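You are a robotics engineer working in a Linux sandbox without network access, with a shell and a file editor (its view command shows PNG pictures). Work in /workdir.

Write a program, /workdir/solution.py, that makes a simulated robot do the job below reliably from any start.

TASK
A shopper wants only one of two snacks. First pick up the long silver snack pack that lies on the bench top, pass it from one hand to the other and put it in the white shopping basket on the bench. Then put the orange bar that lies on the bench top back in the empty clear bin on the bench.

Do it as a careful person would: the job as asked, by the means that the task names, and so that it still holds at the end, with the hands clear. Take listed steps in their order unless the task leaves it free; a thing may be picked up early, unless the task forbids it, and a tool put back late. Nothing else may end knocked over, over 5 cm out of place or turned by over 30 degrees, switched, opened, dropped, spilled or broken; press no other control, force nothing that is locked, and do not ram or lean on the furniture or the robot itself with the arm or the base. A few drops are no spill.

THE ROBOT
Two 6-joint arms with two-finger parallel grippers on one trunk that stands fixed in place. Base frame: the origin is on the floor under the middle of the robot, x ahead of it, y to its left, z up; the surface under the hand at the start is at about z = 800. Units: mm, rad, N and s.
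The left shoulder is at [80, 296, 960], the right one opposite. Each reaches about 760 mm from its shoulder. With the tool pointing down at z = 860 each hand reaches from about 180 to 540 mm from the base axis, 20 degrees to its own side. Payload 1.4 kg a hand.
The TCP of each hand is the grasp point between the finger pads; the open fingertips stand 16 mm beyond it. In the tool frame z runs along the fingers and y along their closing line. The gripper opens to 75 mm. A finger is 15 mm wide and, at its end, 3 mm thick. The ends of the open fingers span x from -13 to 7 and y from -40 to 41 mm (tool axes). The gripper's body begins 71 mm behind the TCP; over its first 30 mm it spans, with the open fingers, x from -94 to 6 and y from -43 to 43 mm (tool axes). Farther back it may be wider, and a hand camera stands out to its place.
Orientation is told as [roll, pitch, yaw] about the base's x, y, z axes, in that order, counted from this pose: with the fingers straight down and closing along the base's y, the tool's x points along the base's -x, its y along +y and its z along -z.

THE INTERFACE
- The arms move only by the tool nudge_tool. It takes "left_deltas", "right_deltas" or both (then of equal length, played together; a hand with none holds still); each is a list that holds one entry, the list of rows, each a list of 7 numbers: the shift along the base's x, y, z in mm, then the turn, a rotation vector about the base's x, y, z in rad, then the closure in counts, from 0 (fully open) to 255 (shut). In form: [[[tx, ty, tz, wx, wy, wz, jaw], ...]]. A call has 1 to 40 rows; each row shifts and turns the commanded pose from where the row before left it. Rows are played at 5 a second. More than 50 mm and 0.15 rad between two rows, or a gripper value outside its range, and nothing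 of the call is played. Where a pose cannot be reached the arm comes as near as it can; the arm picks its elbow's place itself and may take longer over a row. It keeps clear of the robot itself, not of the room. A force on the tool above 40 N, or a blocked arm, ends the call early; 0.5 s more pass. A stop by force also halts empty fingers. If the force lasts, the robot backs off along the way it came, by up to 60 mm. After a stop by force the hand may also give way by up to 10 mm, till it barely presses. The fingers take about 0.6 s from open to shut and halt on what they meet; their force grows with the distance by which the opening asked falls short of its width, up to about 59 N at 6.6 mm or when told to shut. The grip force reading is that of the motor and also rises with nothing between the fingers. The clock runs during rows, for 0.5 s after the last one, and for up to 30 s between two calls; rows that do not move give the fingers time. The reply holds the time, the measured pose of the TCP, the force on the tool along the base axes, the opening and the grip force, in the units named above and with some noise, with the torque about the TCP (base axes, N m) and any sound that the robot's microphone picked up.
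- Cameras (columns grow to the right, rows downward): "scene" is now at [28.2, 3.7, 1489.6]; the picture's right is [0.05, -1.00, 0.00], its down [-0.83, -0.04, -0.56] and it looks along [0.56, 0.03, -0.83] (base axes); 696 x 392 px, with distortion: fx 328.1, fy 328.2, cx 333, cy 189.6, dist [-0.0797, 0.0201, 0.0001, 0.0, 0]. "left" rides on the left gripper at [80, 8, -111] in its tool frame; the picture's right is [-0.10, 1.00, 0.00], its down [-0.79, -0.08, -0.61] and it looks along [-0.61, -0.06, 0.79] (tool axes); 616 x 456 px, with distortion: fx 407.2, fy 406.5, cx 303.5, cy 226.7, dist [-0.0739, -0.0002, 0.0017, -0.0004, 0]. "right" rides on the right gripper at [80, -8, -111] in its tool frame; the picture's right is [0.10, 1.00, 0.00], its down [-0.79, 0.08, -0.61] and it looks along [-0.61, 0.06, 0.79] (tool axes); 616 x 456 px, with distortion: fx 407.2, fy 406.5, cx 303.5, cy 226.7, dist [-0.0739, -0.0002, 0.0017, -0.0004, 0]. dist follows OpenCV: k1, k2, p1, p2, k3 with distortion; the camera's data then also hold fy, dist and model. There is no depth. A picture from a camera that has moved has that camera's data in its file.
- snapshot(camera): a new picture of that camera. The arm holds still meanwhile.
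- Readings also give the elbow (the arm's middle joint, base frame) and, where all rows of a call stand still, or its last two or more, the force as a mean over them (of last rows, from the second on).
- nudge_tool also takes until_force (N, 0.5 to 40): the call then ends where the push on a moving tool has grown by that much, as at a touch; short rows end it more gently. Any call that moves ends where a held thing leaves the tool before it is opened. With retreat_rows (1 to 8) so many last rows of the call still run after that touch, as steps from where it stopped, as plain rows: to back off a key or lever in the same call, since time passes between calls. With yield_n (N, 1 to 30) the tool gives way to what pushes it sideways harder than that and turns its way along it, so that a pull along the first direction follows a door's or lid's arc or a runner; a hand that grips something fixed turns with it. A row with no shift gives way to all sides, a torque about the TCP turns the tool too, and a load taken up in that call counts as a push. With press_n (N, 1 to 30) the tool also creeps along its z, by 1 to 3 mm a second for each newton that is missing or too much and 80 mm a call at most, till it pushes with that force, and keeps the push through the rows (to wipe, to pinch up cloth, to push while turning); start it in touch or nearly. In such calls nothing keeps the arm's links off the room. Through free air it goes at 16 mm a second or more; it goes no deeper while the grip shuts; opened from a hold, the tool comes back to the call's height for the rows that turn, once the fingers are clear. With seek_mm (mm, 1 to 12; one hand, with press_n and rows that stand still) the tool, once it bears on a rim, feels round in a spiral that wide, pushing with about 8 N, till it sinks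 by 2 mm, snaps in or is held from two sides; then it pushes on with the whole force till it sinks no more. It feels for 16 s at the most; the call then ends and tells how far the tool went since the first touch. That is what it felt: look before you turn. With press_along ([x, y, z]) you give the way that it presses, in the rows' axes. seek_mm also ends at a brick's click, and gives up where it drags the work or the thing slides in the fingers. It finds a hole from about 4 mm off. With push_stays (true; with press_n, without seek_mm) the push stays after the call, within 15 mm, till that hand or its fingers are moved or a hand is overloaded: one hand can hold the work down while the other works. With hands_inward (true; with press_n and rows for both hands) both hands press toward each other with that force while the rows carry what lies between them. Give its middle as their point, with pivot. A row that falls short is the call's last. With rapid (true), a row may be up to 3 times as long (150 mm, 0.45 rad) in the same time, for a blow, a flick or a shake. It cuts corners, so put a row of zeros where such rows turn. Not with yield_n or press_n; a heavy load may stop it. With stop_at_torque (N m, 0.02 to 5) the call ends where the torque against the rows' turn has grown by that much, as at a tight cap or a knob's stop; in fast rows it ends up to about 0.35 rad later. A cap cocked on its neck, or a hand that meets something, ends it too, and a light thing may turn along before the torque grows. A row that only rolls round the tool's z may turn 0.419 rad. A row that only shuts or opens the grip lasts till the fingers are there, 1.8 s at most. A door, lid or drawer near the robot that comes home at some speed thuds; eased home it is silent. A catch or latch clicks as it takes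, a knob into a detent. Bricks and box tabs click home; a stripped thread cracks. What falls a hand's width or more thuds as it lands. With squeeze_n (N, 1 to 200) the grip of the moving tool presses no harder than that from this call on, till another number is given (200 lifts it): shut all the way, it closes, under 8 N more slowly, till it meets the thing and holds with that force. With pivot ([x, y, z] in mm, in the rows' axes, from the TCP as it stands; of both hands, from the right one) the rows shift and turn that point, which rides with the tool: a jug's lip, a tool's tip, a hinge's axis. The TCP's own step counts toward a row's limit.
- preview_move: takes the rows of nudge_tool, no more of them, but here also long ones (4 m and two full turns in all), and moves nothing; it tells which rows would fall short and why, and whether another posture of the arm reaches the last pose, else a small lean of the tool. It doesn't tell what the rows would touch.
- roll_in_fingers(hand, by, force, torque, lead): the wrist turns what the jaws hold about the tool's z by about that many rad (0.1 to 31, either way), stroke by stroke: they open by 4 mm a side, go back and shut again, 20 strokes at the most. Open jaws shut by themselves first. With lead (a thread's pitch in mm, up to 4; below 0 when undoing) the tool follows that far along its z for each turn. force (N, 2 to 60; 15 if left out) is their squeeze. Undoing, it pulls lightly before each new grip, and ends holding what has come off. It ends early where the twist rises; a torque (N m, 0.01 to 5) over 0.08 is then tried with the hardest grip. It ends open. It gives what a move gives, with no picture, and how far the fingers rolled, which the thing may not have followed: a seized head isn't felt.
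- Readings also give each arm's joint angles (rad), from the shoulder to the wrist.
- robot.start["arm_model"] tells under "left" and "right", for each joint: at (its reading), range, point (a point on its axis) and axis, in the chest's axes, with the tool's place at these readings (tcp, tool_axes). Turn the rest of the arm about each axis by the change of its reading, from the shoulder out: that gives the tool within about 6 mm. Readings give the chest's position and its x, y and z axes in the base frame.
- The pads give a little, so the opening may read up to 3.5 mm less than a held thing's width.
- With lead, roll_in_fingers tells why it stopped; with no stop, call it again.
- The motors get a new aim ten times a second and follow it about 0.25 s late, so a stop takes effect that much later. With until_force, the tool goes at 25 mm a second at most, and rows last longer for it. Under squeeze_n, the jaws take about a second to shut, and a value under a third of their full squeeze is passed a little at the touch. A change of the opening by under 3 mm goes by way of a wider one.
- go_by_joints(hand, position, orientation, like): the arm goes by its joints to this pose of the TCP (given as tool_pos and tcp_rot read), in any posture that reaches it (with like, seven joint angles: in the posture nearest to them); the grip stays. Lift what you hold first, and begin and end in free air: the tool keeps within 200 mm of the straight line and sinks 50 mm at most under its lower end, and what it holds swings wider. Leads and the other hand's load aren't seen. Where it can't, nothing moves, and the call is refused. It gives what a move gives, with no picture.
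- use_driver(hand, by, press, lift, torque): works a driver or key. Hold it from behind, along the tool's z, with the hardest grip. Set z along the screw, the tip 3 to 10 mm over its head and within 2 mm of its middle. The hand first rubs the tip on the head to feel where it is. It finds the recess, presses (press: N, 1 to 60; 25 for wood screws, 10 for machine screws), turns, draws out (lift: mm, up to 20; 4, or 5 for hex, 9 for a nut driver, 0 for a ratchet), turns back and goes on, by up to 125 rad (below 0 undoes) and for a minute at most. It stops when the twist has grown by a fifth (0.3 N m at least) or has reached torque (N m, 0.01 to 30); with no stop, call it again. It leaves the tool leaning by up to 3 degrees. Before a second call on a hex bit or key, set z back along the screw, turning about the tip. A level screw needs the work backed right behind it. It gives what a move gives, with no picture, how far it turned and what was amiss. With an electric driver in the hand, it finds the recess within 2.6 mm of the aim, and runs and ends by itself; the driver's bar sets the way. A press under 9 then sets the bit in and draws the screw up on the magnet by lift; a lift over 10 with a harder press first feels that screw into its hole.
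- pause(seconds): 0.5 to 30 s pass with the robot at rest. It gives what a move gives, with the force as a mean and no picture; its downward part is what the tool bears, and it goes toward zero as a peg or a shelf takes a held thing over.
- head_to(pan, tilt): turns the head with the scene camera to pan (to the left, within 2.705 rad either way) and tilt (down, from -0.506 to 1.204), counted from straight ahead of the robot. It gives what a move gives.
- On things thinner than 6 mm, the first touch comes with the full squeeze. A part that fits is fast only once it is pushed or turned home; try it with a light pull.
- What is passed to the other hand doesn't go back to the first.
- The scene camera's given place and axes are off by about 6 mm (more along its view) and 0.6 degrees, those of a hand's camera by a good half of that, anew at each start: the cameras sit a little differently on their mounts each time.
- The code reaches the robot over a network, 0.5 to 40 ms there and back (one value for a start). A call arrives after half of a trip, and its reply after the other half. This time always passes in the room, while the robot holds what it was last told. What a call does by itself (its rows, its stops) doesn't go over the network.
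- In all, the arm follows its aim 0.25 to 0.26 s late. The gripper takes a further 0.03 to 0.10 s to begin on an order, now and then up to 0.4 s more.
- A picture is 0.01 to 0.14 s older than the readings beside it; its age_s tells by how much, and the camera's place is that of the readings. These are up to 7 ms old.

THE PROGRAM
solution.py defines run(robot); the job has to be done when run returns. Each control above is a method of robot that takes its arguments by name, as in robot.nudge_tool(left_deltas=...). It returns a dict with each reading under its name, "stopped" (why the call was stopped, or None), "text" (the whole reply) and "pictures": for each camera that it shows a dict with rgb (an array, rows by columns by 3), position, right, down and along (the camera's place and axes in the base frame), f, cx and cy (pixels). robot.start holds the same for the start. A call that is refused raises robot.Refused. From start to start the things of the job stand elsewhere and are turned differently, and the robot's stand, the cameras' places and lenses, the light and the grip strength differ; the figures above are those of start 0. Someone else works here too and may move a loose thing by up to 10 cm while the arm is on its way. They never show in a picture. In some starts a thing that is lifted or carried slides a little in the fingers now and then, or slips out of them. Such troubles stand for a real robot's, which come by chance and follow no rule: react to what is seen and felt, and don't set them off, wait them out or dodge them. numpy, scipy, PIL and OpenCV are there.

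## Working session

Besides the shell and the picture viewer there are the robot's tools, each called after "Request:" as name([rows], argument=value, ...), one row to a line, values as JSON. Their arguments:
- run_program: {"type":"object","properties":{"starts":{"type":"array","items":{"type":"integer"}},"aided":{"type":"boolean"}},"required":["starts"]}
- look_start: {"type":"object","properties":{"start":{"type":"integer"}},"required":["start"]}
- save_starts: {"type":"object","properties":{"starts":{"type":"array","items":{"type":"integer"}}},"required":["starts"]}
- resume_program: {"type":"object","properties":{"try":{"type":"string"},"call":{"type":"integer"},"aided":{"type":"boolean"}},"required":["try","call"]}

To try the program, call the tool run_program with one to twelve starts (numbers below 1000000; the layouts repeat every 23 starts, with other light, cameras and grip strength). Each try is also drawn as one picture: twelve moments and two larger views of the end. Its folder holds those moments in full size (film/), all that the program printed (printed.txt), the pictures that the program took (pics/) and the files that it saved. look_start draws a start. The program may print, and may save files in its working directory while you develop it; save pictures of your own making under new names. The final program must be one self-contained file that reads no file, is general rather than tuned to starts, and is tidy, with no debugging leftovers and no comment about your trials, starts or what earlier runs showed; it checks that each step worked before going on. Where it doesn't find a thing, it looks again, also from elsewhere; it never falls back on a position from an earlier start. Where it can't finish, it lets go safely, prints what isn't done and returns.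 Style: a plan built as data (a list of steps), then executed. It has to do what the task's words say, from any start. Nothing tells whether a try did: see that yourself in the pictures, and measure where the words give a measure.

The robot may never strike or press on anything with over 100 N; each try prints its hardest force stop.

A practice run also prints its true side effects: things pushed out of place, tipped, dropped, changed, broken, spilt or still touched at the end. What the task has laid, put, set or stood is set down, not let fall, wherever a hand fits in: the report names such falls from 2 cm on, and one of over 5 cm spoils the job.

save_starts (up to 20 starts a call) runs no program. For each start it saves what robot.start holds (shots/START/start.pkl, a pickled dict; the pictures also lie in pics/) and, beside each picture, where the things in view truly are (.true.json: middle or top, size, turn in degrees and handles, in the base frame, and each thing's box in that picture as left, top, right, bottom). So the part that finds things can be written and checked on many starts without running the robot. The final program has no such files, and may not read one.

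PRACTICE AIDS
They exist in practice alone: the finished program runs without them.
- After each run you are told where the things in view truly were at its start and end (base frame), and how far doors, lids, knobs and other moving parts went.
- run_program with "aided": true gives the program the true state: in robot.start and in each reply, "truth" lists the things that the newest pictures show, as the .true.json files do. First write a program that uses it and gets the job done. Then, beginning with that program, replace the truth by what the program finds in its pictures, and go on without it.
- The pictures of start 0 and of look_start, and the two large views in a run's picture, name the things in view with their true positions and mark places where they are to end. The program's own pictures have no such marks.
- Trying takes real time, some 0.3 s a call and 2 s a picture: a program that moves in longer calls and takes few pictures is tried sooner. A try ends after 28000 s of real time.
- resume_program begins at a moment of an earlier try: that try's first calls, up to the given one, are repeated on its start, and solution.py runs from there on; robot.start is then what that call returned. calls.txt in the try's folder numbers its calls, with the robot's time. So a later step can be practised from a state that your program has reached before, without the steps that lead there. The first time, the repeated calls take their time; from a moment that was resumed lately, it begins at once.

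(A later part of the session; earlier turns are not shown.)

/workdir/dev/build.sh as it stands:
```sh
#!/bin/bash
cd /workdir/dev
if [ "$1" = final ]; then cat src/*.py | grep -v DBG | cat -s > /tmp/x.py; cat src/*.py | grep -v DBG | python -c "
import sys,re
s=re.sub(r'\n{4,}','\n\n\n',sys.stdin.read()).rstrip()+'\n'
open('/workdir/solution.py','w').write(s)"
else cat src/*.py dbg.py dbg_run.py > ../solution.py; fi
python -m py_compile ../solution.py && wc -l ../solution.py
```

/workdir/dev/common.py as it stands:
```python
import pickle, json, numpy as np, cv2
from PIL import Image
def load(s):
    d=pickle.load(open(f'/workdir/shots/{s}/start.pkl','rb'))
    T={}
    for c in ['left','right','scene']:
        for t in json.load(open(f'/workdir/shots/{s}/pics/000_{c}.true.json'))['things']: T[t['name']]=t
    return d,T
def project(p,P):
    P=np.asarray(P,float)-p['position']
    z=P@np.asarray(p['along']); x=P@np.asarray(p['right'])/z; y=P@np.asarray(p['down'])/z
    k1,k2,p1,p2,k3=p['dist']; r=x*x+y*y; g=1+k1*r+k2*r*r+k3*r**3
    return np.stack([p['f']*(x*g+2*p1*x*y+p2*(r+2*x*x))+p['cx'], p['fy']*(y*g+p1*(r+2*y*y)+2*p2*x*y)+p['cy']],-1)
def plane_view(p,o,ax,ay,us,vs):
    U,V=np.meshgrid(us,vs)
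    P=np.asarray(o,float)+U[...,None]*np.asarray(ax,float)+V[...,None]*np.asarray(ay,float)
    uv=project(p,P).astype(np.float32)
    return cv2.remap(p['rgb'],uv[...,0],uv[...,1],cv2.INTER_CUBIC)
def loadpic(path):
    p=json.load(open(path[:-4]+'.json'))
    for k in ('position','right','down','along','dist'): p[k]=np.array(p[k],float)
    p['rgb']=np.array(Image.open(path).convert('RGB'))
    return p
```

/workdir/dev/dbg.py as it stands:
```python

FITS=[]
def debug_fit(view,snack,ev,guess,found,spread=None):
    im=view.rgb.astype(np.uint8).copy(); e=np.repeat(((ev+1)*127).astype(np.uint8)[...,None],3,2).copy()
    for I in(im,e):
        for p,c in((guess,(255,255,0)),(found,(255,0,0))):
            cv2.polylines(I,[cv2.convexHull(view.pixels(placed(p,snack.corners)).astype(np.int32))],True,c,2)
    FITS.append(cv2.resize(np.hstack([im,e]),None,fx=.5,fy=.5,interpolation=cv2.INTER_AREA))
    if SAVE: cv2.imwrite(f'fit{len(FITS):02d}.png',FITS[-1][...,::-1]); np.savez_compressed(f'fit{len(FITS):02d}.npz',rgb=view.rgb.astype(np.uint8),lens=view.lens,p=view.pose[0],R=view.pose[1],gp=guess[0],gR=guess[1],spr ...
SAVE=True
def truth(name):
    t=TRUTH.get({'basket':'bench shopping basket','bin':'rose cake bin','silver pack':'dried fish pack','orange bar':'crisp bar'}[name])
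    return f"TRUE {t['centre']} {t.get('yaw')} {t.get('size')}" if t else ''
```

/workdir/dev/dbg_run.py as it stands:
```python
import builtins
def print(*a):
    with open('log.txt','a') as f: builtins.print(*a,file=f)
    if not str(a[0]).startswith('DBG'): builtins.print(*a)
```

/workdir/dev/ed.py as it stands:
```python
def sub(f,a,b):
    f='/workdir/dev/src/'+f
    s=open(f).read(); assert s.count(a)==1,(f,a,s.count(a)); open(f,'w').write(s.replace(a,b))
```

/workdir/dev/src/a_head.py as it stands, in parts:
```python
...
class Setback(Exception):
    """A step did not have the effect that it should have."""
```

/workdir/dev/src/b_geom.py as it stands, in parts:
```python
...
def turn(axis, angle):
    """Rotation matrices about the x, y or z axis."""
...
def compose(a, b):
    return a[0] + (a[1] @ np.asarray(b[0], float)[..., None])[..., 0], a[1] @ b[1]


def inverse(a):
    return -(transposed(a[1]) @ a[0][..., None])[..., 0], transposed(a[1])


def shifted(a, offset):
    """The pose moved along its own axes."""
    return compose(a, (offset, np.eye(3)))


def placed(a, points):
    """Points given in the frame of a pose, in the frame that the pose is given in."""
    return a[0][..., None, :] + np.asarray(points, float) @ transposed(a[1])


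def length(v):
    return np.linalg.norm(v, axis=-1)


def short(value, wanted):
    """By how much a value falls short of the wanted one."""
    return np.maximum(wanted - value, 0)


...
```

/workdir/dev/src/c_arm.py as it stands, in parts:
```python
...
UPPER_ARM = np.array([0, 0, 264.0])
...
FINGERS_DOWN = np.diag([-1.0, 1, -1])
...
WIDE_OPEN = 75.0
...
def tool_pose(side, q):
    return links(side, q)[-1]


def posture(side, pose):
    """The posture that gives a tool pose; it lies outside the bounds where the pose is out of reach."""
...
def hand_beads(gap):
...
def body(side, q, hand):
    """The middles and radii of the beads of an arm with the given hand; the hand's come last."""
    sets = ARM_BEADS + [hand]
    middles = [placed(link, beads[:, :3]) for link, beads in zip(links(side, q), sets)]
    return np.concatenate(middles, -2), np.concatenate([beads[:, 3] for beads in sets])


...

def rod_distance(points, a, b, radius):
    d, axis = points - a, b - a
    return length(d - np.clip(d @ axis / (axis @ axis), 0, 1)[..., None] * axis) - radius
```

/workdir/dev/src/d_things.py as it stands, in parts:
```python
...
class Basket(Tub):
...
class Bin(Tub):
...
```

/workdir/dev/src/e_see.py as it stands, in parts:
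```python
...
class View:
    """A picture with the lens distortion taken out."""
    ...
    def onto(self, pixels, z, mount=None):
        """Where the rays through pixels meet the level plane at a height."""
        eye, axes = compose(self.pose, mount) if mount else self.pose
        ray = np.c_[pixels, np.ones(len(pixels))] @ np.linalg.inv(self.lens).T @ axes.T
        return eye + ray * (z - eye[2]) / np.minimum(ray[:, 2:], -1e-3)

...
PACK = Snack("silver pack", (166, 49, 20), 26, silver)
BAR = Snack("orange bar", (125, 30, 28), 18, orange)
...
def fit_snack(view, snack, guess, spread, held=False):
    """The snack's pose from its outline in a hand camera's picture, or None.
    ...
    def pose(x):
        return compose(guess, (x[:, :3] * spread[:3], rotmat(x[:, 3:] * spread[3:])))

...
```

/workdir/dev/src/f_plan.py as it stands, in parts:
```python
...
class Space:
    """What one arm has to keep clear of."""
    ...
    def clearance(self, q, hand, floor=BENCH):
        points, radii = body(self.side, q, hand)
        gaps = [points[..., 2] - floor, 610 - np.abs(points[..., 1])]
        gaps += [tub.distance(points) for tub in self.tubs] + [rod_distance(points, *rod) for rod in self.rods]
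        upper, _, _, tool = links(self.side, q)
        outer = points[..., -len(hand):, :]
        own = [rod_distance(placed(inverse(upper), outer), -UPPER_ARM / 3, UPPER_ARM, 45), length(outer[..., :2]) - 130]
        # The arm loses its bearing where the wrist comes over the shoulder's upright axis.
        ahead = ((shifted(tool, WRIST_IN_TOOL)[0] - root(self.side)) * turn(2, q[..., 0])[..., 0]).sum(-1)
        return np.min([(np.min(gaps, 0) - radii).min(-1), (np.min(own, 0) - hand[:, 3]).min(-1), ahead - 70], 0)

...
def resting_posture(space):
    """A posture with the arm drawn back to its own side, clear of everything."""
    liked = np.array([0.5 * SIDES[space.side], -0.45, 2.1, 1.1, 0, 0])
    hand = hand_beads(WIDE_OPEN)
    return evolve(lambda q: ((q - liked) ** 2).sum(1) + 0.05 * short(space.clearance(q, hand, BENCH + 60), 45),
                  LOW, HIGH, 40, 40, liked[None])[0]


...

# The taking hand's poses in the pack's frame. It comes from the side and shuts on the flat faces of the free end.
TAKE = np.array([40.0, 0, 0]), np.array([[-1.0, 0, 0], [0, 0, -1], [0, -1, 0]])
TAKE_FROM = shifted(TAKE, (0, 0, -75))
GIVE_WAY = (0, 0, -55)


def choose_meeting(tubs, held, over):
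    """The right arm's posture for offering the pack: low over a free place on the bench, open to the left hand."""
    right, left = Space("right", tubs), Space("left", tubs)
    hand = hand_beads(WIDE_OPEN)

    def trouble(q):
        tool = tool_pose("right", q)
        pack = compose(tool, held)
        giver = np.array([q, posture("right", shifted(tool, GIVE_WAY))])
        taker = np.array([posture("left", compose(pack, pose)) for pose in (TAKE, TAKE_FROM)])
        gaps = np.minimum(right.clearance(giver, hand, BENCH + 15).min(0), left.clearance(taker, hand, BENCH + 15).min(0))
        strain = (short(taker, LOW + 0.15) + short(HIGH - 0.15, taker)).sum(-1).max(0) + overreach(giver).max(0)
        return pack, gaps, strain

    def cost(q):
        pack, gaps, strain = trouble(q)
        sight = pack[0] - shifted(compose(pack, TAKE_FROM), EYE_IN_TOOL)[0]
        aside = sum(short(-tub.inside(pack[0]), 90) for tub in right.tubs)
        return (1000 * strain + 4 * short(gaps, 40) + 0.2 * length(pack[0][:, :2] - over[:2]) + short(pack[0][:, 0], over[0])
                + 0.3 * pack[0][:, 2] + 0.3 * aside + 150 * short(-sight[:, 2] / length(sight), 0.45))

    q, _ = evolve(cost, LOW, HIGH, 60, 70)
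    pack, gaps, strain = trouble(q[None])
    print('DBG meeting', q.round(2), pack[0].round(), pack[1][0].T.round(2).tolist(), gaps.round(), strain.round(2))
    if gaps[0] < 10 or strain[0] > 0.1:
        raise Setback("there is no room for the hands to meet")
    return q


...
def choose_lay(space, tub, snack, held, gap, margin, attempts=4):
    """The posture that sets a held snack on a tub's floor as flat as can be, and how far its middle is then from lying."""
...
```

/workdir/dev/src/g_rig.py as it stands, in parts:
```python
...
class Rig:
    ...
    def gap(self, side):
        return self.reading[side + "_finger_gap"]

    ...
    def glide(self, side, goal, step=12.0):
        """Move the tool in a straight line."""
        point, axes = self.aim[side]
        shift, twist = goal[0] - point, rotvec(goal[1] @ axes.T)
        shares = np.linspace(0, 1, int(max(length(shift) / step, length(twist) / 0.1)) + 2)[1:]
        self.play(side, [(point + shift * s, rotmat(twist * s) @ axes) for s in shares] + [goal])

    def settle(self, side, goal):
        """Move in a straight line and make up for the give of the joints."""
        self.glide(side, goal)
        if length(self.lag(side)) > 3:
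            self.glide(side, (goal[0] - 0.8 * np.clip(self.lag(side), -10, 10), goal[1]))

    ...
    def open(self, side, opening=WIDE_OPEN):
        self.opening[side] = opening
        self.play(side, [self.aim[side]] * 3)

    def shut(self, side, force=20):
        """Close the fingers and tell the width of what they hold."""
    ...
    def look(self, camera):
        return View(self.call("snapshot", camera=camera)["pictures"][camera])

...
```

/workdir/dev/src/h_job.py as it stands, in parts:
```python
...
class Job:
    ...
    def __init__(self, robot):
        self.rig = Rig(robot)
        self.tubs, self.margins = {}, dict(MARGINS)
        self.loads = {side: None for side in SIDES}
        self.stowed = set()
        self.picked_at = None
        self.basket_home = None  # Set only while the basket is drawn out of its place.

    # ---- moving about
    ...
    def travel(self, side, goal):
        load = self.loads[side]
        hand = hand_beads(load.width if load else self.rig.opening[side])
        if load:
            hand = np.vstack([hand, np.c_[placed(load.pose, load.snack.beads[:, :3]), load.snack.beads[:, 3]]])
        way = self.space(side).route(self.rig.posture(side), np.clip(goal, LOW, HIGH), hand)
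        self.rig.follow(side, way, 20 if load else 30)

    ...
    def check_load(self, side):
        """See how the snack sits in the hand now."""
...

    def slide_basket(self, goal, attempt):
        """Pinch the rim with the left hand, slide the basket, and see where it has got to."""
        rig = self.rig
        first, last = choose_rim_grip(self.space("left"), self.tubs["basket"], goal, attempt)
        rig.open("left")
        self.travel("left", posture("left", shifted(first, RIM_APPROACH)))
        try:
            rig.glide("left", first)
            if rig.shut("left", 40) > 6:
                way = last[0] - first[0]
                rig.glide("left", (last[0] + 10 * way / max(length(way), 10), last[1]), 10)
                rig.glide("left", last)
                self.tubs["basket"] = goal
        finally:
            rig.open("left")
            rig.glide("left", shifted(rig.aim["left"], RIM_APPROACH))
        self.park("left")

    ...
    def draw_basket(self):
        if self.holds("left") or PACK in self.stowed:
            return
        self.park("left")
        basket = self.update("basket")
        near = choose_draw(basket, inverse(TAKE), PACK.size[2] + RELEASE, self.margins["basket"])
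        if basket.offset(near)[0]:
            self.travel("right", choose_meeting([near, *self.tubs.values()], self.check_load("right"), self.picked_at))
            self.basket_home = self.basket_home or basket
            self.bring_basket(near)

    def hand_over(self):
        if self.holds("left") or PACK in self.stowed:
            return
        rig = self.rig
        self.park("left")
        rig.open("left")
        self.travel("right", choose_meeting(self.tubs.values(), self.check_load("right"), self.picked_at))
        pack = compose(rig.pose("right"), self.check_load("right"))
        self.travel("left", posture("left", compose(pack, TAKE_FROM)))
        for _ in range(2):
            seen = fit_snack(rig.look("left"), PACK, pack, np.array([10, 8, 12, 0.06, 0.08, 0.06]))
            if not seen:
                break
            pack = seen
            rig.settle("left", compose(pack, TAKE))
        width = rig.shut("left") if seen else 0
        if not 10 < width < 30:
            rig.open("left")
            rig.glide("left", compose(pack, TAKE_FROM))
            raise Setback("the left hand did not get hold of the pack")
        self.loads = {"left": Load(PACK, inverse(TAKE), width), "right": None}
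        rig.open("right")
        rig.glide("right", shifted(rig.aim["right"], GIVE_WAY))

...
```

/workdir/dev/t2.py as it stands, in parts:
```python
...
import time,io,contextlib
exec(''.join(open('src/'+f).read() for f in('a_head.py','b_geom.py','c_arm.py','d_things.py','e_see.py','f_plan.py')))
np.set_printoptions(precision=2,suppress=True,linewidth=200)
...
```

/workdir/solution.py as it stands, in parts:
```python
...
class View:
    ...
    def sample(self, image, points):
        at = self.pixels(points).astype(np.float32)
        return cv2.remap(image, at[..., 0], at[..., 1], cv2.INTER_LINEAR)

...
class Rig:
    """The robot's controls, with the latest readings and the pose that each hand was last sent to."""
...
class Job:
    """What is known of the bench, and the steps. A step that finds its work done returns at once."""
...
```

View /workdir/dev/o.png

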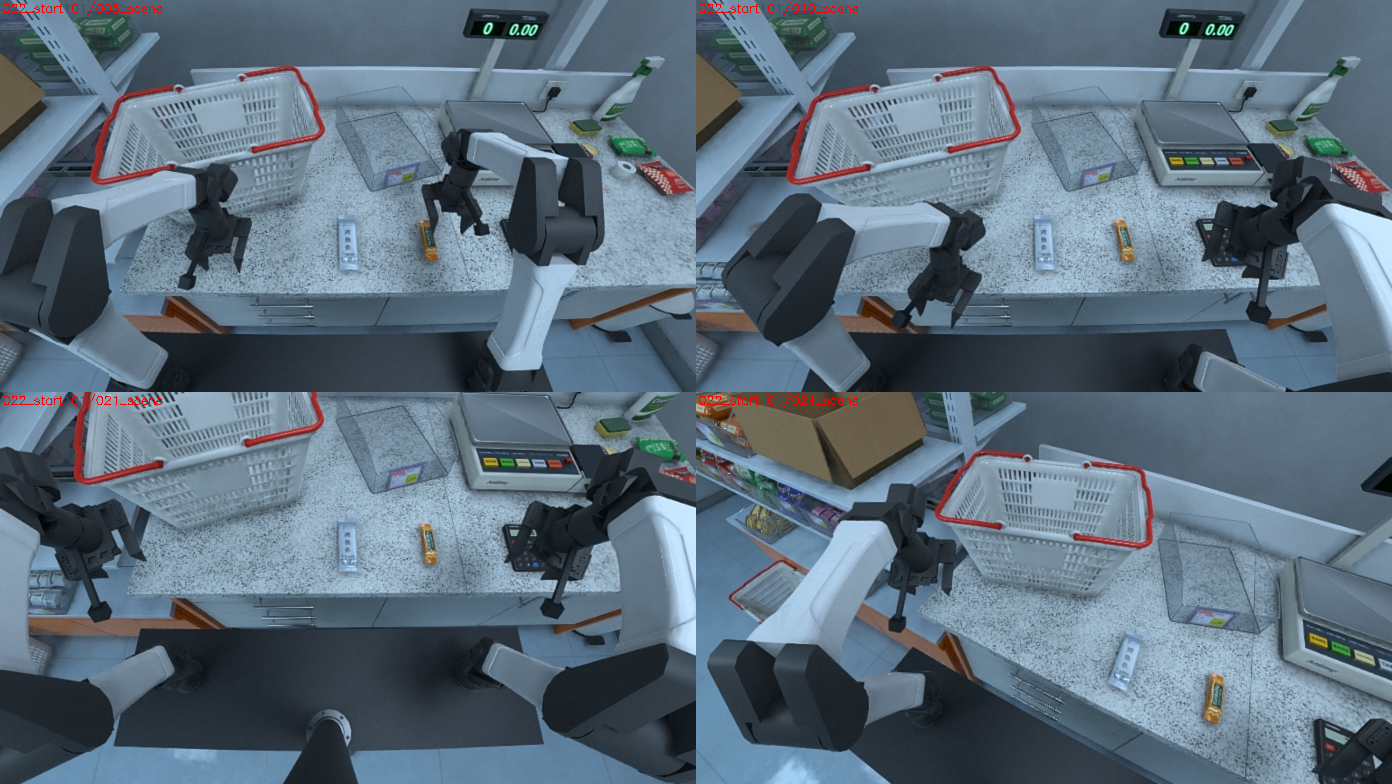

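```bash
cd /workdir/dev; python - <<'EOF'
from lib import *
import builtins; print=builtins.print
p=loadpic('../runs/022_start101/pics/021_scene.png'); v=View(p)
px=np.array([(141,237),(517,234),(114,353),(543,351),(330,336),(180,285)],float)
u=cv2.undistortPoints(px[:,None],v.lens,np.array(p['dist']),P=v.lens)[:,0]
for z in(860,890,900): print(z,v.onto(u,z)[:,:2].round().tolist())
p=loadpic('../runs/022_start101/pics/005_scene.png'); v=View(p)
px=np.array([(463,10),(549,12),(465,37),(549,42),(497,42),(481,98),(441,101),(530,102),(555,147),(450,145)],float)
u=cv2.undistortPoints(px[:,None],v.lens,np.array(p['dist']),P=v.lens)[:,0]
for z in(895,1180): print(z,v.onto(u,z)[:,:2].round().tolist())
EOF
```

```text
860 [[150.0, 436.0], [159.0, -418.0], [-86.0, 437.0], [-80.0, -419.0], [-44.0, 6.0], [49.0, 324.0]]
890 [[144.0, 415.0], [152.0, -398.0], [-81.0, 415.0], [-75.0, -398.0], [-41.0, 6.0], [47.0, 308.0]]
900 [[141.0, 408.0], [150.0, -391.0], [-79.0, 408.0], [-74.0, -392.0], [-40.0, 6.0], [46.0, 303.0]]
895 [[1869.0, -770.0], [1897.0, -1320.0], [1488.0, -662.0], [1468.0, -1098.0], [1443.0, -812.0], [950.0, -557.0], [925.0, -396.0], [932.0, -744.0], [685.0, -716.0], [688.0, -366.0]]
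1180 [[998.0, -405.0], [1012.0, -694.0], [798.0, -348.0], [787.0, -577.0], [774.0, -426.0], [515.0, -293.0], [502.0, -208.0], [506.0, -391.0], [376.0, -376.0], [377.0, -192.0]]
```

```bash
cd /workdir/dev; python - <<'EOF'
from ed import sub
sub('f_plan.py','''        own = [rod_distance(placed(inverse(upper), outer), -UPPER_ARM / 3, UPPER_ARM, 45), length(outer[..., :2]) - 130]
''','''        own = [rod_distance(placed(inverse(upper), outer), -UPPER_ARM / 3, UPPER_ARM, 45), trunk_distance(outer)]
''')
sub('c_arm.py','''def rod_distance(''','''def trunk_distance(points):
    """How far points lie from the head's post and from the plate that bears the arms."""
    return np.minimum(length(points[..., :2]) - 130, np.maximum(points[..., 0] - 150, points[..., 2] - 895))


def rod_distance(''')
sub('h_job.py','''        self.travel("left", posture("left", compose(pack, TAKE_FROM)))
        for _ in range(2):
            seen = fit_snack(rig.look("left"), PACK, pack, np.array([10, 8, 12, 0.06, 0.08, 0.06]))
            if not seen:
                break
            pack = seen
            rig.settle("left", compose(pack, TAKE))
        width = rig.shut("left") if seen else 0
        if not 10 < width < 30:
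            rig.open("left")
            rig.glide("left", compose(pack, TAKE_FROM))
            raise Setback("the left hand did not get hold of the pack")
        self.loads''','''        self.travel("left", posture("left", shifted(compose(pack, TAKE), TAKE_APPROACH)))
        try:
            width = self.take(pack)
        except Setback:
            rig.open("left")
            rig.glide("left", shifted(rig.aim["left"], TAKE_APPROACH))
            raise
        self.loads''')
sub('h_job.py','''    def slide_basket(''','''    def take(self, pack):
        """Bring the left fingers round the offered pack under their camera's eye and shut them; tell the width held."""
        rig, astride = self.rig, False
        for _ in range(5):
            seen = fit_snack(rig.look("left"), PACK, pack, np.array([10, 8, 12, 0.06, 0.08, 0.06]))
            if not seen:
                break
            pack, grip = seen, compose(seen, TAKE)
            off = compose(inverse(rig.pose("left")), grip)[0]
            close, astride = astride and length(off) < 15, abs(off[1]) < 15
            rig.settle("left", grip if astride else shifted(grip, TAKE_APPROACH))
            if close:
                if 10 < rig.shut("left") < 30:
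                    return rig.gap("left")
                break
        raise Setback("the left hand did not get hold of the pack")

    def slide_basket(''')
sub('f_plan.py','''TAKE_FROM = shifted(TAKE, (0, 0, -75))
''','''TAKE_APPROACH = (0, 0, -75)
''')
sub('f_plan.py',"# The taking hand's poses in","# The taking hand's pose in")
sub('f_plan.py','''def choose_meeting(tubs, held, over):''','''def choose_meeting(tubs, held, over, shunned):''')
sub('f_plan.py','''    hand = hand_beads(WIDE_OPEN)

    def trouble''','''    hand, take_from = hand_beads(WIDE_OPEN), shifted(TAKE, TAKE_APPROACH)

    def trouble''')
sub('f_plan.py','(TAKE, TAKE_FROM)','(TAKE, take_from)')
sub('f_plan.py','compose(pack, TAKE_FROM)','compose(pack, take_from)')
sub('f_plan.py','''        return (1000 * strain''','''        alike = sum(short(length(q - tried), 0.5) for tried in shunned)
        return (1000 * strain''')
sub('f_plan.py','''length(sight), 0.45))''','''length(sight), 0.45) + 100 * alike)''')
sub('h_job.py','''self.check_load("right"), self.picked_at))
            self.basket_home''','''self.check_load("right"), self.picked_at, self.offers))
            self.basket_home''')
sub('h_job.py','''        self.travel("right", choose_meeting(self.tubs.values(), self.check_load("right"), self.picked_at))
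''','''        self.offers.append(choose_meeting(self.tubs.values(), self.check_load("right"), self.picked_at, self.offers))
        self.travel("right", self.offers[-1])
''')
sub('h_job.py','''        self.picked_at = None
''','''        self.picked_at = None
        self.offers = []  # The postures in which the pack has been offered so far.
''')
EOF
cat > t16.py <<'EOF'
import os; os.environ['OMP_NUM_THREADS']='1'; os.environ['OPENBLAS_NUM_THREADS']='1'
from lib import *
import lib,sys,builtins
from multiprocessing import Pool
def one(s):
    lib.print=lambda *a:0
    d,T=load(s%23); b=T['bench shopping basket']; B=Basket(*b['centre'][:2],np.radians(b['yaw'])); n=T['rose cake bin']; N=Bin(*n['centre'][:2],np.radians(n['yaw']+90)); p=np.array(T['dried fish pack']['centre'])
    rng=np.random.default_rng(s)
    g=(np.array([-rng.uniform(12,30),0,17.]),turn(1,-rng.uniform(.25,.45))@FINGERS_DOWN); held=compose(inverse(g),(np.array([0,0,14.]),np.eye(3)))
    q,h=choose_lay(Space('right',[B,N]),N,BAR,held,52,18); P,r=body('right',q,hand_beads(52))
    e=np.stack([p[0]+200-P[:,0],P[:,1]-(p[1]-340),P[:,2]-897],1); dist=(length(np.maximum(e,0))-r).min()
    return f'{s%23}:{dist:.0f}/{q[4]:.1f}'
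builtins.print(*Pool(2).map(one,range(69)))
EOF
python t16.py
```

```text
0:98/-0.4 1:90/-0.1 2:97/-0.1 3:67/-0.3 4:28/0.2 5:80/-0.1 6:46/-0.0 7:144/0.0 8:28/0.3 9:160/-0.1 10:65/-0.0 11:38/0.3 12:148/-0.1 13:125/-0.2 14:119/-0.1 15:89/0.0 16:14/0.3 17:63/-0.3 18:77/0.1 19:98/-0.1 20:23/0.3 21:64/-0.0 22:60/0.0 0:102/-0.4 1:83/0.2 2:62/-0.0 3:69/-0.1 4:26/0.3 5:82/-0.1 6:49/-0.4 7:142/-0.0 8:28/0.2 9:160/-0.1 10:61/-0.0 11:22/-0.3 12:149/0.0 13:95/-0.4 14:135/-0.1 15:57/0.1 16:14/0.3 17:61/-0.3 18:79/0.2 19:72/-0.1 20:27/0.2 21:60/-0.2 22:60/0.0 0:99/-0.3 1:81/0.2 2:102/-0.1 3:77/-0.1 4:27/0.3 5:82/-0.1 6:43/-0.1 7:140/-0.0 8:27/0.3 9:160/-0.1 10:66/-0.0 11:38/0.2 12:148/-0.1 13:99/-0.2 14:64/-0.0 15:90/-0.0 16:12/0.3 17:60/-0.4 18:77/0.2 19:61/-0.3 20:20/0.3 21:69/-0.2 22:60/0.0
```

```bash
cd /workdir/dev; python - <<'EOF'
from lib import *
import builtins; print=builtins.print
for s in range(23):
    d,T=load(s)
    if 'price scale' in T: print(T['dried fish pack']['centre'],T['price scale'],T.get('scale platter'),T.get('calculator')); break
for s in(16,20,4,8,11):
    d,T=load(s%23); b=T['bench shopping basket']; B=Basket(*b['centre'][:2],np.radians(b['yaw'])); n=T['rose cake bin']; N=Bin(*n['centre'][:2],np.radians(n['yaw']+90)); p=np.array(T['dried fish pack']['centre'])
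    g=(np.array([-20,0,17.]),turn(1,-.35)@FINGERS_DOWN); held=compose(inverse(g),(np.array([0,0,14.]),np.eye(3)))
    q,h=choose_lay(Space('right',[B,N]),N,BAR,held,52,18); t=tool_pose('right',q)
    print(s,p,N.at,n['yaw']+90,q,round(h),'tcp',t[0].round(),'cam',shifted(t,(84,0,-118))[0].round(),(N.at+np.array([(a*177,b*131,0) for a in(-1,1) for b in (-1,1)])@N.axes.T)[:,:2].round().tolist())
EOF
```

```text
[360.0, 0.0, 810.0] {'name': 'price scale', 'centre': [761.0, -590.0, 992.0], 'size': [420.0, 472.0, 385.0], 'yaw': -90.0, 'tilt': 0, 'foot_top_z': [800.0, 1185.0], 'box': [463, -23, 610, 178]} None {'name': 'calculator', 'centre': [350.0, -500.0, 810.0], 'size': [100.0, 145.0, 20.0], 'yaw': -90.0, 'tilt': 0, 'foot_top_z': [800.0, 820.0], 'box': [528, 217, 570, 279]}
16 [410. -50. 810.] [ 723. -234.  800.] 197.0 [ 0.1   1.01  1.    0.71  0.3  -1.57] 5 tcp [ 648. -234.  826.] cam [ 623. -352.  906.] [[854.0, -57.0], [931.0, -308.0], [515.0, -160.0], [592.0, -411.0]]
20 [410. -50. 810.] [ 768. -222.  800.] 204.0 [ 0.1   1.18  0.72  0.68  0.3  -1.67] 7 tcp [ 705. -226.  830.] cam [ 677. -345.  909.] [[876.0, -30.0], [983.0, -270.0], [553.0, -174.0], [660.0, -414.0]]
4 [ 410. -100.  810.] [ 725. -283.  800.] 190.0 [ 0.04  1.01  1.    0.71  0.28 -1.51] 4 tcp [ 649. -274.  826.] cam [ 611. -389.  906.] [[877.0, -123.0], [922.0, -381.0], [528.0, -185.0], [573.0, -443.0]]
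8 [410. -50. 810.] [ 695. -254.  800.] 187.0 [ 0.11  1.    1.    0.77  0.25 -1.26] 2 tcp [ 624. -240.  823.] cam [ 577. -352.  902.] [[855.0, -102.0], [887.0, -362.0], [503.0, -146.0], [535.0, -406.0]]
11 [ 410. -100.  810.] [ 688. -318.  800.] 181.0 [ 0.01  1.    1.    0.76  0.23 -1.21] 2 tcp [ 626. -296.  823.] cam [ 564. -400.  902.] [[863.0, -184.0], [867.0, -446.0], [509.0, -190.0], [513.0, -452.0]]
```

```bash
cd /workdir/dev; cat > x5.py <<'EOF'

_run=run
def run(robot):
    import random
    rnd=random.Random(str(robot.start['left_wrist_force'])+str(robot.start['right_wrist_force']))
    kinds=rnd.sample(KINDS,2); print('inject',kinds)
    job=[None]; oi=Job.__init__
    def init(self,r): oi(self,r); job[0]=self
    Job.__init__=init
    op=Rig.play; count={}
    def play(self,side,poses,**o):
        load=job[0].loads[side]
        if load and len(poses)>8:
            k=side[0]+load.snack.name[-4:].strip(); count[k]=count.get(k,0)+1; k+=str(count[k])
            if k in kinds:
                n=rnd.randrange(2,len(poses)-1); op(self,side,poses[:n]); print('drop',k,self.pose(side)[0])
                self.opening[side]=WIDE_OPEN; op(self,side,[poses[n-1]]*5); self.opening[side]=0; op(self,side,[poses[n-1]]*8)
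                raise Setback('injected slip')
        op(self,side,poses,**o)
    Rig.play=play
    oa=Job.locate
    def locate(self,side,snack,name):
        l=oa(self,side,snack,name); k='move'+snack.name[-4:].strip()
        if l and k in kinds:
            kinds.remove(k); a=rnd.uniform(0,6.28); d=rnd.uniform(30,90); print(k,round(d)); l=(l[0]+d*np.array([np.cos(a),np.sin(a),0]),l[1]@turn(2,rnd.uniform(-.4,.4)))
        return l
    Job.locate=locate
    _run(robot)
KINDS=['rpack1','lpack1','lpack1','lpack2','rbar1','rbar1','rbar2','movepack','movebar']
EOF
./build.sh; cat x5.py >> ../solution.py
```

```text
1228 ../solution.py
```

Request:
run_program(starts=[46,47,48,49,50,51,52,53], aided=true)

```text
start 46: the program ran to its end; ended at 245 s after 160 calls; force stops 0; side effects: none; picture: runs/023_start46/film.png
truly, at the start (base frame, mm): dried fish pack middle [360.0, 0.0, 810.0], turned -90.0 degrees; bench shopping basket middle [598.0, 367.0, 935.0], turned 132.0 degrees; crisp bar middle [360.0, -220.0, 814.0], turned -90.0 degrees; rose cake bin middle [742.0, -163.0, 862.0], turned 76.0 degrees; calculator middle [350.0, -500.0, 810.0], turned -90.0 degrees; bags key middle [592.0, -468.0, 880.0], slid to -0.0 (shut 0.0, open 3.0); crackers key middle [592.0, -517.0, 880.0], slid to -0.0 (shut 0.0, open 3.0); right basket handle middle [459.0, 524.0, 1077.0], turned to -0.0 degrees (shut 0.0, open 120.0); second bench drawer middle [490.0, 204.0, 564.0], slid to 0.0 (shut 0.0, open 455.0); price scale middle [761.0, -590.0, 992.0], turned -90.0 degrees
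truly, at the end (base frame, mm): dried fish pack middle [582.0, 373.0, 829.0], turned -51.0 degrees; bench shopping basket middle [595.0, 357.0, 935.0], turned 129.0 degrees; crisp bar middle [710.0, -194.0, 818.0], turned -175.0 degrees; rose cake bin middle [742.0, -163.0, 862.0], turned 76.0 degrees; calculator middle [350.0, -500.0, 810.0], turned -90.0 degrees; right basket handle middle [464.0, 520.0, 1077.0], turned to -0.0 degrees (shut 0.0, open 120.0); bars key middle [592.0, -418.0, 880.0], slid to -0.0 (shut 0.0, open 3.0); bags key middle [592.0, -468.0, 880.0], slid to -0.0 (shut 0.0, open 3.0); crackers key middle [592.0, -517.0, 880.0], slid to -0.0 (shut 0.0, open 3.0); tare key middle [592.0, -567.0, 880.0], slid to -0.0 (shut 0.0, open 3.0); print key middle [592.0, -616.0, 880.0], slid to -0.0 (shut 0.0, open 3.0)
truly, parts that move: bags key slides from 0 (shut) to 3 (open) mm: -0 at the start, -0 to -0 on the way, -0 at the end; crackers key slides from 0 (shut) to 3 (open) mm: -0 at the start, -0 to -0 on the way, -0 at the end; right basket handle turns from 0 (shut) to 120 (open) degrees: -0 at the start, -0 to -0 on the way, -0 at the end; second bench drawer slides from 0 (shut) to 455 (open) mm: 0 at the start, 0 to 0 on the way, 0 at the end; bars key slides from 0 (shut) to 3 (open) mm: -0 at the start, -0 to -0 on the way, -0 at the end; tare key slides from 0 (shut) to 3 (open) mm: -0 at the start, -0 to -0 on the way, -0 at the end; print key slides from 0 (shut) to 3 (open) mm: -0 at the start, -0 to -0 on the way, -0 at the end; right carton flap turns from 0 (shut) to 270 (open) degrees: 12 at the start, 12 to 12 on the way, 12 at the end
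inject ['movebar', 'movepack']
movepack 75
movebar 90
Setback on the way to pick up the orange bar: the orange bar is no longer where it was.
Done: the silver pack is in the basket and the orange bar in the bin.

start 47: the program ran to its end; ended at 306 s after 192 calls; force stops 0; side effects: none; picture: runs/023_start47/film.png
truly, at the start (base frame, mm): dried fish pack middle [410.0, -50.0, 810.0], turned -90.0 degrees; bench shopping basket middle [774.0, 279.0, 935.0], turned 34.0 degrees; crisp bar middle [410.0, -270.0, 814.0], turned -90.0 degrees; rose cake bin middle [771.0, -215.0, 862.0], turned -104.0 degrees; calculator middle [400.0, -550.0, 810.0], turned -90.0 degrees; left basket handle middle [601.0, 161.0, 1077.0], turned to -0.0 degrees (shut 0.0, open 120.0); second bench drawer middle [540.0, 154.0, 564.0], slid to 0.0 (shut 0.0, open 455.0)
truly, at the end (base frame, mm): dried fish pack middle [725.0, 239.0, 829.0], turned 74.0 degrees; bench shopping basket middle [774.0, 299.0, 935.0], turned 38.0 degrees; crisp bar middle [716.0, -249.0, 818.0], turned 175.0 degrees; rose cake bin middle [771.0, -215.0, 862.0], turned -104.0 degrees; calculator middle [400.0, -550.0, 810.0], turned -90.0 degrees; bars key middle [642.0, -468.0, 880.0], slid to -0.0 (shut 0.0, open 3.0); left basket handle middle [608.0, 171.0, 1077.0], turned to -0.0 degrees (shut 0.0, open 120.0); bags key middle [642.0, -518.0, 880.0], slid to -0.0 (shut 0.0, open 3.0); right carton flap middle [485.0, 695.0, 1214.0], turned to 12.0 degrees (shut 0.0, open 270.0); crackers key middle [642.0, -567.0, 880.0], slid to -0.0 (shut 0.0, open 3.0)
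truly, parts that move: left basket handle turns from 0 (shut) to 120 (open) degrees: -0 at the start, -0 to -0 on the way, -0 at the end; second bench drawer slides from 0 (shut) to 455 (open) mm: 0 at the start, 0 to 0 on the way, 0 at the end; right carton flap turns from 0 (shut) to 270 (open) degrees: 12 at the start, 12 to 12 on the way, 12 at the end; bars key slides from 0 (shut) to 3 (open) mm: -0 at the start, -0 to -0 on the way, -0 at the end; bags key slides from 0 (shut) to 3 (open) mm: -0 at the start, -0 to -0 on the way, -0 at the end; crackers key slides from 0 (shut) to 3 (open) mm: -0 at the start, -0 to -0 on the way, -0 at the end; right basket handle turns from 0 (shut) to 120 (open) degrees: -0 at the start, -0 to -0 on the way, -0 at the end; third bench drawer slides from 0 (shut) to 455 (open) mm: 0 at the start, 0 to 0 on the way, 0 at the end
inject ['movebar', 'rbar1']
movebar 89
drop rbar1 [ 371.5 -270.5  869.7]
Setback on the way to pick up the orange bar: injected slip.
The orange bar has slipped out of the right hand.
Done: the silver pack is in the basket and the orange bar in the bin.

start 48: the program ran to its end; ended at 355 s after 226 calls; force stops 0; side effects: none; picture: runs/023_start48/film.png
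truly, at the start (base frame, mm): dried fish pack middle [360.0, 0.0, 810.0], turned -90.0 degrees; bench shopping basket middle [704.0, 382.0, 935.0], turned -84.0 degrees; crisp bar middle [360.0, -220.0, 814.0], turned -90.0 degrees; rose cake bin middle [669.0, -170.0, 862.0], turned -90.0 degrees; calculator middle [350.0, -500.0, 810.0], turned -90.0 degrees; bags key middle [592.0, -468.0, 880.0], slid to -0.0 (shut 0.0, open 3.0); second bench drawer middle [490.0, 204.0, 564.0], slid to 0.0 (shut 0.0, open 455.0); price scale middle [761.0, -590.0, 992.0], turned -90.0 degrees
truly, at the end (base frame, mm): dried fish pack middle [726.0, 414.0, 829.0], turned -144.0 degrees; bench shopping basket middle [703.0, 364.0, 935.0], turned -89.0 degrees; crisp bar middle [602.0, -217.0, 818.0], turned 89.0 degrees; rose cake bin middle [669.0, -170.0, 862.0], turned -90.0 degrees; calculator middle [350.0, -500.0, 810.0], turned -90.0 degrees; bars key middle [592.0, -418.0, 880.0], slid to -0.0 (shut 0.0, open 3.0); bags key middle [592.0, -468.0, 880.0], slid to -0.0 (shut 0.0, open 3.0); crackers key middle [592.0, -517.0, 880.0], slid to -0.0 (shut 0.0, open 3.0); tare key middle [592.0, -567.0, 880.0], slid to -0.0 (shut 0.0, open 3.0); print key middle [592.0, -616.0, 880.0], slid to -0.0 (shut 0.0, open 3.0); right carton flap middle [435.0, 745.0, 1214.0], turned to 12.0 degrees (shut 0.0, open 270.0)
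truly, parts that move: bags key slides from 0 (shut) to 3 (open) mm: -0 at the start, -0 to -0 on the way, -0 at the end; second bench drawer slides from 0 (shut) to 455 (open) mm: 0 at the start, 0 to 0 on the way, 0 at the end; crackers key slides from 0 (shut) to 3 (open) mm: -0 at the start, -0 to -0 on the way, -0 at the end; right carton flap turns from 0 (shut) to 270 (open) degrees: 12 at the start, 12 to 12 on the way, 12 at the end; bars key slides from 0 (shut) to 3 (open) mm: -0 at the start, -0 to -0 on the way, -0 at the end; tare key slides from 0 (shut) to 3 (open) mm: -0 at the start, -0 to -0 on the way, -0 at the end; print key slides from 0 (shut) to 3 (open) mm: -0 at the start, -0 to -0 on the way, -0 at the end; right basket handle turns from 0 (shut) to 120 (open) degrees: -0 at the start, -0 to -0 on the way, -0 at the end
inject ['rpack1', 'rbar2']
drop rpack1 [356.   50.3 926.4]
Setback on the way to bring the basket within reach: injected slip.
The silver pack has slipped out of the right hand.
drop rbar2 [ 453.3 -187.   963.7]
Setback on the way to put the bar in the bin: injected slip.
The orange bar has slipped out of the right hand.
Setback on the way to put the bar in the bin: the bin is not to be seen.
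Done: the silver pack is in the basket and the orange bar in the bin.

start 49: the program ran to its end; ended at 305 s after 198 calls; force stops 0; side effects: none; picture: runs/023_start49/film.png
truly, at the start (base frame, mm): dried fish pack middle [360.0, 0.0, 810.0], turned -90.0 degrees; bench shopping basket middle [726.0, 315.0, 935.0], turned 0.0 degrees; crisp bar middle [360.0, -220.0, 814.0], turned -90.0 degrees; rose cake bin middle [688.0, -169.0, 862.0], turned -92.0 degrees; calculator middle [350.0, -500.0, 810.0], turned -90.0 degrees; bars key middle [592.0, -418.0, 880.0], slid to -0.0 (shut 0.0, open 3.0); bags key middle [592.0, -468.0, 880.0], slid to -0.0 (shut 0.0, open 3.0); left basket handle middle [517.0, 316.0, 1077.0], turned to -0.0 degrees (shut 0.0, open 120.0); crackers key middle [592.0, -517.0, 880.0], slid to -0.0 (shut 0.0, open 3.0); second bench drawer middle [490.0, 204.0, 564.0], slid to 0.0 (shut 0.0, open 455.0); price scale middle [761.0, -590.0, 992.0], turned -90.0 degrees
truly, at the end (base frame, mm): dried fish pack middle [653.0, 286.0, 829.0], turned 57.0 degrees; bench shopping basket middle [722.0, 321.0, 935.0], turned 0.0 degrees; crisp bar middle [547.0, -108.0, 819.0], turned 55.0 degrees; rose cake bin middle [688.0, -169.0, 862.0], turned -92.0 degrees; calculator middle [350.0, -500.0, 810.0], turned -90.0 degrees; left basket handle middle [513.0, 319.0, 1077.0], turned to -0.0 degrees (shut 0.0, open 120.0); bars key middle [592.0, -418.0, 880.0], slid to -0.0 (shut 0.0, open 3.0); bags key middle [592.0, -468.0, 880.0], slid to -0.0 (shut 0.0, open 3.0); print key middle [592.0, -616.0, 880.0], slid to -0.0 (shut 0.0, open 3.0); right carton flap middle [435.0, 745.0, 1214.0], turned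 to 12.0 degrees (shut 0.0, open 270.0)
truly, parts that move: bars key slides from 0 (shut) to 3 (open) mm: -0 at the start, -0 to -0 on the way, -0 at the end; bags key slides from 0 (shut) to 3 (open) mm: -0 at the start, -0 to -0 on the way, -0 at the end; left basket handle turns from 0 (shut) to 120 (open) degrees: -0 at the start, -0 to 0.2 on the way, -0 at the end; crackers key slides from 0 (shut) to 3 (open) mm: -0 at the start, -0 to -0 on the way, -0 at the end; second bench drawer slides from 0 (shut) to 455 (open) mm: 0 at the start, 0 to 0 on the way, 0 at the end; tare key slides from 0 (shut) to 3 (open) mm: -0 at the start, -0 to -0 on the way, -0 at the end; print key slides from 0 (shut) to 3 (open) mm: -0 at the start, -0 to -0 on the way, -0 at the end; right carton flap turns from 0 (shut) to 270 (open) degrees: 12 at the start, 12 to 12 on the way, 12 at the end
inject ['rbar2', 'rbar1']
drop rbar1 [ 455.8 -192.5  956.5]
Setback on the way to put the bar in the bin: injected slip.
The orange bar has slipped out of the right hand.
drop rbar2 [ 528.9 -178.2 1011.9]
Setback on the way to put the bar in the bin: injected slip.
The orange bar has slipped out of the right hand.
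Done: the silver pack is in the basket and the orange bar in the bin.

start 50: the program ran to its end; ended at 173 s after 104 calls; force stops 0; side effects: none; picture: runs/023_start50/film.png
truly, at the start (base frame, mm): dried fish pack middle [410.0, -100.0, 810.0], turned -90.0 degrees; bench shopping basket middle [732.0, 163.0, 935.0], turned -179.0 degrees; crisp bar middle [410.0, -320.0, 814.0], turned -90.0 degrees; rose cake bin middle [725.0, -283.0, 862.0], turned 100.0 degrees; calculator middle [400.0, -600.0, 810.0], turned -90.0 degrees; right basket handle middle [523.0, 159.0, 1077.0], turned to -0.0 degrees (shut 0.0, open 120.0); bars key middle [642.0, -518.0, 880.0], slid to -0.0 (shut 0.0, open 3.0); second bench drawer middle [540.0, 104.0, 564.0], slid to 0.0 (shut 0.0, open 455.0)
truly, at the end (base frame, mm): dried fish pack middle [515.0, -152.0, 825.0], turned -3.0 degrees; bench shopping basket middle [728.0, 160.0, 935.0], turned -180.0 degrees; crisp bar middle [410.0, -320.0, 814.0], turned -90.0 degrees; rose cake bin middle [725.0, -283.0, 862.0], turned 100.0 degrees; calculator middle [400.0, -600.0, 810.0], turned -90.0 degrees; right basket handle middle [519.0, 159.0, 1077.0], turned to -0.0 degrees (shut 0.0, open 120.0); right carton flap middle [485.0, 645.0, 1214.0], turned to 12.0 degrees (shut 0.0, open 270.0); bars key middle [642.0, -518.0, 880.0], slid to -0.0 (shut 0.0, open 3.0); bags key middle [642.0, -568.0, 880.0], slid to -0.0 (shut 0.0, open 3.0)
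truly, parts that move: right basket handle turns from 0 (shut) to 120 (open) degrees: -0 at the start, -0 to 0.3 on the way, -0 at the end; bars key slides from 0 (shut) to 3 (open) mm: -0 at the start, -0 to -0 on the way, -0 at the end; second bench drawer slides from 0 (shut) to 455 (open) mm: 0 at the start, 0 to 0 on the way, 0 at the end; right carton flap turns from 0 (shut) to 270 (open) degrees: 12 at the start, 12 to 12 on the way, 12 at the end; bags key slides from 0 (shut) to 3 (open) mm: -0 at the start, -0 to -0 on the way, -0 at the end; left basket handle turns from 0 (shut) to 120 (open) degrees: -0 at the start, -0 to -0 on the way, -0 at the end
inject ['lpack1', 'rbar1']
drop lpack1 [ 470.4 -111.1 1049. ]
Setback on the way to put the pack in the basket: injected slip.
The silver pack has slipped out of the left hand.
Setback on the way to have the pack in the left hand: the left hand cannot get at the snack.
Setback on the way to have the pack in the left hand: the left hand cannot get at the snack.
Setback on the way to have the pack in the left hand: the left hand cannot get at the snack.
Setback on the way to pick up the silver pack: the right hand cannot get at the snack.
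Setback on the way to pick up the silver pack: the right hand cannot get at the snack.
Setback on the way to pick up the silver pack: the right hand cannot get at the snack.
Setback on the way to pick up the silver pack: the right hand cannot get at the snack.
Setback on the way to pick up the silver pack: the right hand cannot get at the snack.
Setback on the way to pick up the silver pack: the right hand cannot get at the snack.
Not done: pick up the silver pack; bring the basket within reach; pass the pack to the left hand; have the pack in the left hand; put the pack in the basket; pick up the orange bar; put the bar in the bin

start 51: the program ran to its end; ended at 500 s after 392 calls; force stops 0; side effects: fish stick on the floor; picture: runs/023_start51/film.png
truly, at the start (base frame, mm): dried fish pack middle [410.0, -50.0, 810.0], turned -90.0 degrees; bench shopping basket middle [698.0, 272.0, 935.0], turned 150.0 degrees; crisp bar middle [410.0, -270.0, 814.0], turned -90.0 degrees; rose cake bin middle [723.0, -231.0, 862.0], turned -105.0 degrees; calculator middle [400.0, -550.0, 810.0], turned -90.0 degrees; right basket handle middle [518.0, 378.0, 1077.0], turned to -0.0 degrees (shut 0.0, open 120.0); bars key middle [642.0, -468.0, 880.0], slid to -0.0 (shut 0.0, open 3.0); bags key middle [642.0, -518.0, 880.0], slid to -0.0 (shut 0.0, open 3.0)
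truly, at the end (base frame, mm): bench shopping basket middle [695.0, 272.0, 935.0], turned 148.0 degrees; crisp bar middle [410.0, -270.0, 814.0], turned -90.0 degrees; rose cake bin middle [723.0, -231.0, 862.0], turned -105.0 degrees; right basket handle middle [517.0, 382.0, 1077.0], turned to -0.0 degrees (shut 0.0, open 120.0); calculator middle [400.0, -550.0, 810.0], turned -90.0 degrees; bars key middle [642.0, -468.0, 880.0], slid to -0.0 (shut 0.0, open 3.0); bags key middle [642.0, -518.0, 880.0], slid to -0.0 (shut 0.0, open 3.0); right carton flap middle [485.0, 695.0, 1214.0], turned to 12.0 degrees (shut 0.0, open 270.0); crackers key middle [642.0, -567.0, 880.0], slid to -0.0 (shut 0.0, open 3.0)
truly, parts that move: right basket handle turns from 0 (shut) to 120 (open) degrees: -0 at the start, -0 to 1.2 on the way, -0 at the end; bars key slides from 0 (shut) to 3 (open) mm: -0 at the start, -0 to -0 on the way, -0 at the end; bags key slides from 0 (shut) to 3 (open) mm: -0 at the start, -0 to -0 on the way, -0 at the end; right carton flap turns from 0 (shut) to 270 (open) degrees: 12 at the start, 12 to 12 on the way, 12 at the end; crackers key slides from 0 (shut) to 3 (open) mm: -0 at the start, -0 to -0 on the way, -0 at the end; second bench drawer slides from 0 (shut) to 455 (open) mm: 0 at the start, 0 to 0 on the way, 0 at the end; left basket handle turns from 0 (shut) to 120 (open) degrees: -0 at the start, -0 to -0 on the way, -0 at the end
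inject ['rbar1', 'lpack1']
drop lpack1 [ 452.4   20.8 1154.5]
Setback on the way to put the pack in the basket: injected slip.
The silver pack has slipped out of the left hand.
Setback on the way to have the pack in the left hand: the silver pack is not to be seen.
Setback on the way to have the pack in the left hand: the silver pack is not to be seen.
Setback on the way to have the pack in the left hand: the silver pack is not to be seen.
Setback on the way to pick up the silver pack: the silver pack is not to be seen.
Setback on the way to pick up the silver pack: the silver pack is not to be seen.
Setback on the way to pick up the silver pack: the silver pack is not to be seen.
Setback on the way to pick up the silver pack: the silver pack is not to be seen.
Setback on the way to pick up the silver pack: the silver pack is not to be seen.
Setback on the way to pick up the silver pack: the silver pack is not to be seen.
Not done: pick up the silver pack; bring the basket within reach; pass the pack to the left hand; have the pack in the left hand; put the pack in the basket; pick up the orange bar; put the bar in the bin

start 52: the program ran to its end; ended at 279 s after 182 calls; force stops 0; side effects: none; picture: runs/023_start52/film.png
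truly, at the start (base frame, mm): dried fish pack middle [460.0, 0.0, 810.0], turned -90.0 degrees; bench shopping basket middle [750.0, 271.0, 935.0], turned -15.0 degrees; crisp bar middle [460.0, -220.0, 814.0], turned -90.0 degrees; rose cake bin middle [787.0, -178.0, 862.0], turned -79.0 degrees; calculator middle [450.0, -500.0, 810.0], turned -90.0 degrees; left basket handle middle [548.0, 327.0, 1077.0], turned to -0.0 degrees (shut 0.0, open 120.0); top bench drawer middle [590.0, 204.0, 686.0], slid to 0.0 (shut 0.0, open 455.0); second bench drawer middle [590.0, 204.0, 564.0], slid to 0.0 (shut 0.0, open 455.0); left bench cupboard door middle [399.0, -405.0, 457.0], turned to 0.0 degrees (shut 0.0, open 108.0)
truly, at the end (base frame, mm): dried fish pack middle [695.0, 306.0, 829.0], turned -78.0 degrees; bench shopping basket middle [741.0, 255.0, 935.0], turned -19.0 degrees; crisp bar middle [761.0, -210.0, 818.0], turned -153.0 degrees; rose cake bin middle [787.0, -178.0, 862.0], turned -79.0 degrees; calculator middle [450.0, -500.0, 810.0], turned -90.0 degrees; left basket handle middle [543.0, 324.0, 1077.0], turned to -0.0 degrees (shut 0.0, open 120.0)
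truly, parts that move: left basket handle turns from 0 (shut) to 120 (open) degrees: -0 at the start, -0 to 0.5 on the way, -0 at the end; top bench drawer slides from 0 (shut) to 455 (open) mm: 0 at the start, 0 to 0 on the way, 0 at the end; second bench drawer slides from 0 (shut) to 455 (open) mm: 0 at the start, 0 to 0 on the way, 0 at the end; left bench cupboard door turns from 0 (shut) to 108 (open) degrees: 0 at the start, 0 to 0 on the way, 0 at the end; bars key slides from 0 (shut) to 3 (open) mm: -0 at the start, -0 to -0 on the way, -0 at the end; right basket handle turns from 0 (shut) to 120 (open) degrees: -0 at the start, -0 to -0 on the way, -0 at the end; bags key slides from 0 (shut) to 3 (open) mm: -0 at the start, -0 to -0 on the way, -0 at the end; third bench drawer slides from 0 (shut) to 455 (open) mm: 0 at the start, 0 to 0 on the way, 0 at the end
inject ['rpack1', 'movebar']
drop rpack1 [412.4  -4.4 842.4]
Setback on the way to pick up the silver pack: injected slip.
The silver pack has slipped out of the right hand.
movebar 30
Done: the silver pack is in the basket and the orange bar in the bin.

start 53: the program ran to its end; ended at 316 s after 185 calls; force stops 0; side effects: none; picture: runs/023_start53/film.png
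truly, at the start (base frame, mm): dried fish pack middle [460.0, -100.0, 810.0], turned -90.0 degrees; bench shopping basket middle [752.0, 233.0, 935.0], turned 69.0 degrees; crisp bar middle [460.0, -320.0, 814.0], turned -90.0 degrees; rose cake bin middle [790.0, -260.0, 862.0], turned -85.0 degrees; calculator middle [450.0, -600.0, 810.0], turned -90.0 degrees; second bench drawer middle [590.0, 104.0, 564.0], slid to 0.0 (shut 0.0, open 455.0); left basket handle middle [676.0, 38.0, 1077.0], turned to -0.0 degrees (shut 0.0, open 120.0)
truly, at the end (base frame, mm): dried fish pack middle [753.0, 173.0, 829.0], turned 117.0 degrees; bench shopping basket middle [754.0, 228.0, 935.0], turned 68.0 degrees; crisp bar middle [738.0, -299.0, 819.0], turned 153.0 degrees; rose cake bin middle [790.0, -260.0, 862.0], turned -85.0 degrees; calculator middle [450.0, -600.0, 810.0], turned -90.0 degrees; right carton flap middle [535.0, 645.0, 1214.0], turned to 12.0 degrees (shut 0.0, open 270.0)
truly, parts that move: second bench drawer slides from 0 (shut) to 455 (open) mm: 0 at the start, 0 to 0 on the way, 0 at the end; left basket handle turns from 0 (shut) to 120 (open) degrees: -0 at the start, -0 to -0 on the way, -0 at the end; right carton flap turns from 0 (shut) to 270 (open) degrees: 12 at the start, 12 to 12 on the way, 12 at the end; bars key slides from 0 (shut) to 3 (open) mm: -0 at the start, -0 to -0 on the way, -0 at the end; right basket handle turns from 0 (shut) to 120 (open) degrees: -0 at the start, -0 to -0 on the way, -0 at the end; bags key slides from 0 (shut) to 3 (open) mm: -0 at the start, -0 to -0 on the way, -0 at the end; third bench drawer slides from 0 (shut) to 455 (open) mm: 0 at the start, 0 to 0 on the way, 0 at the end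; crackers key slides from 0 (shut) to 3 (open) mm: -0 at the start, -0 to -0 on the way, -0 at the end
inject ['rbar1', 'lpack1']
drop lpack1 [ 410.9 -157.  1155.5]
Setback on the way to put the pack in the basket: injected slip.
The silver pack has slipped out of the left hand.
Setback on the way to have the pack in the left hand: the left hand cannot get at the snack.
Setback on the way to have the pack in the left hand: the left hand cannot get at the snack.
Setback on the way to have the pack in the left hand: the left hand cannot get at the snack.
drop rbar1 [ 725.4 -270.2 1034.6]
Setback on the way to put the bar in the bin: injected slip.
The orange bar has slipped out of the right hand.
Done: the silver pack is in the basket and the orange bar in the bin.
```

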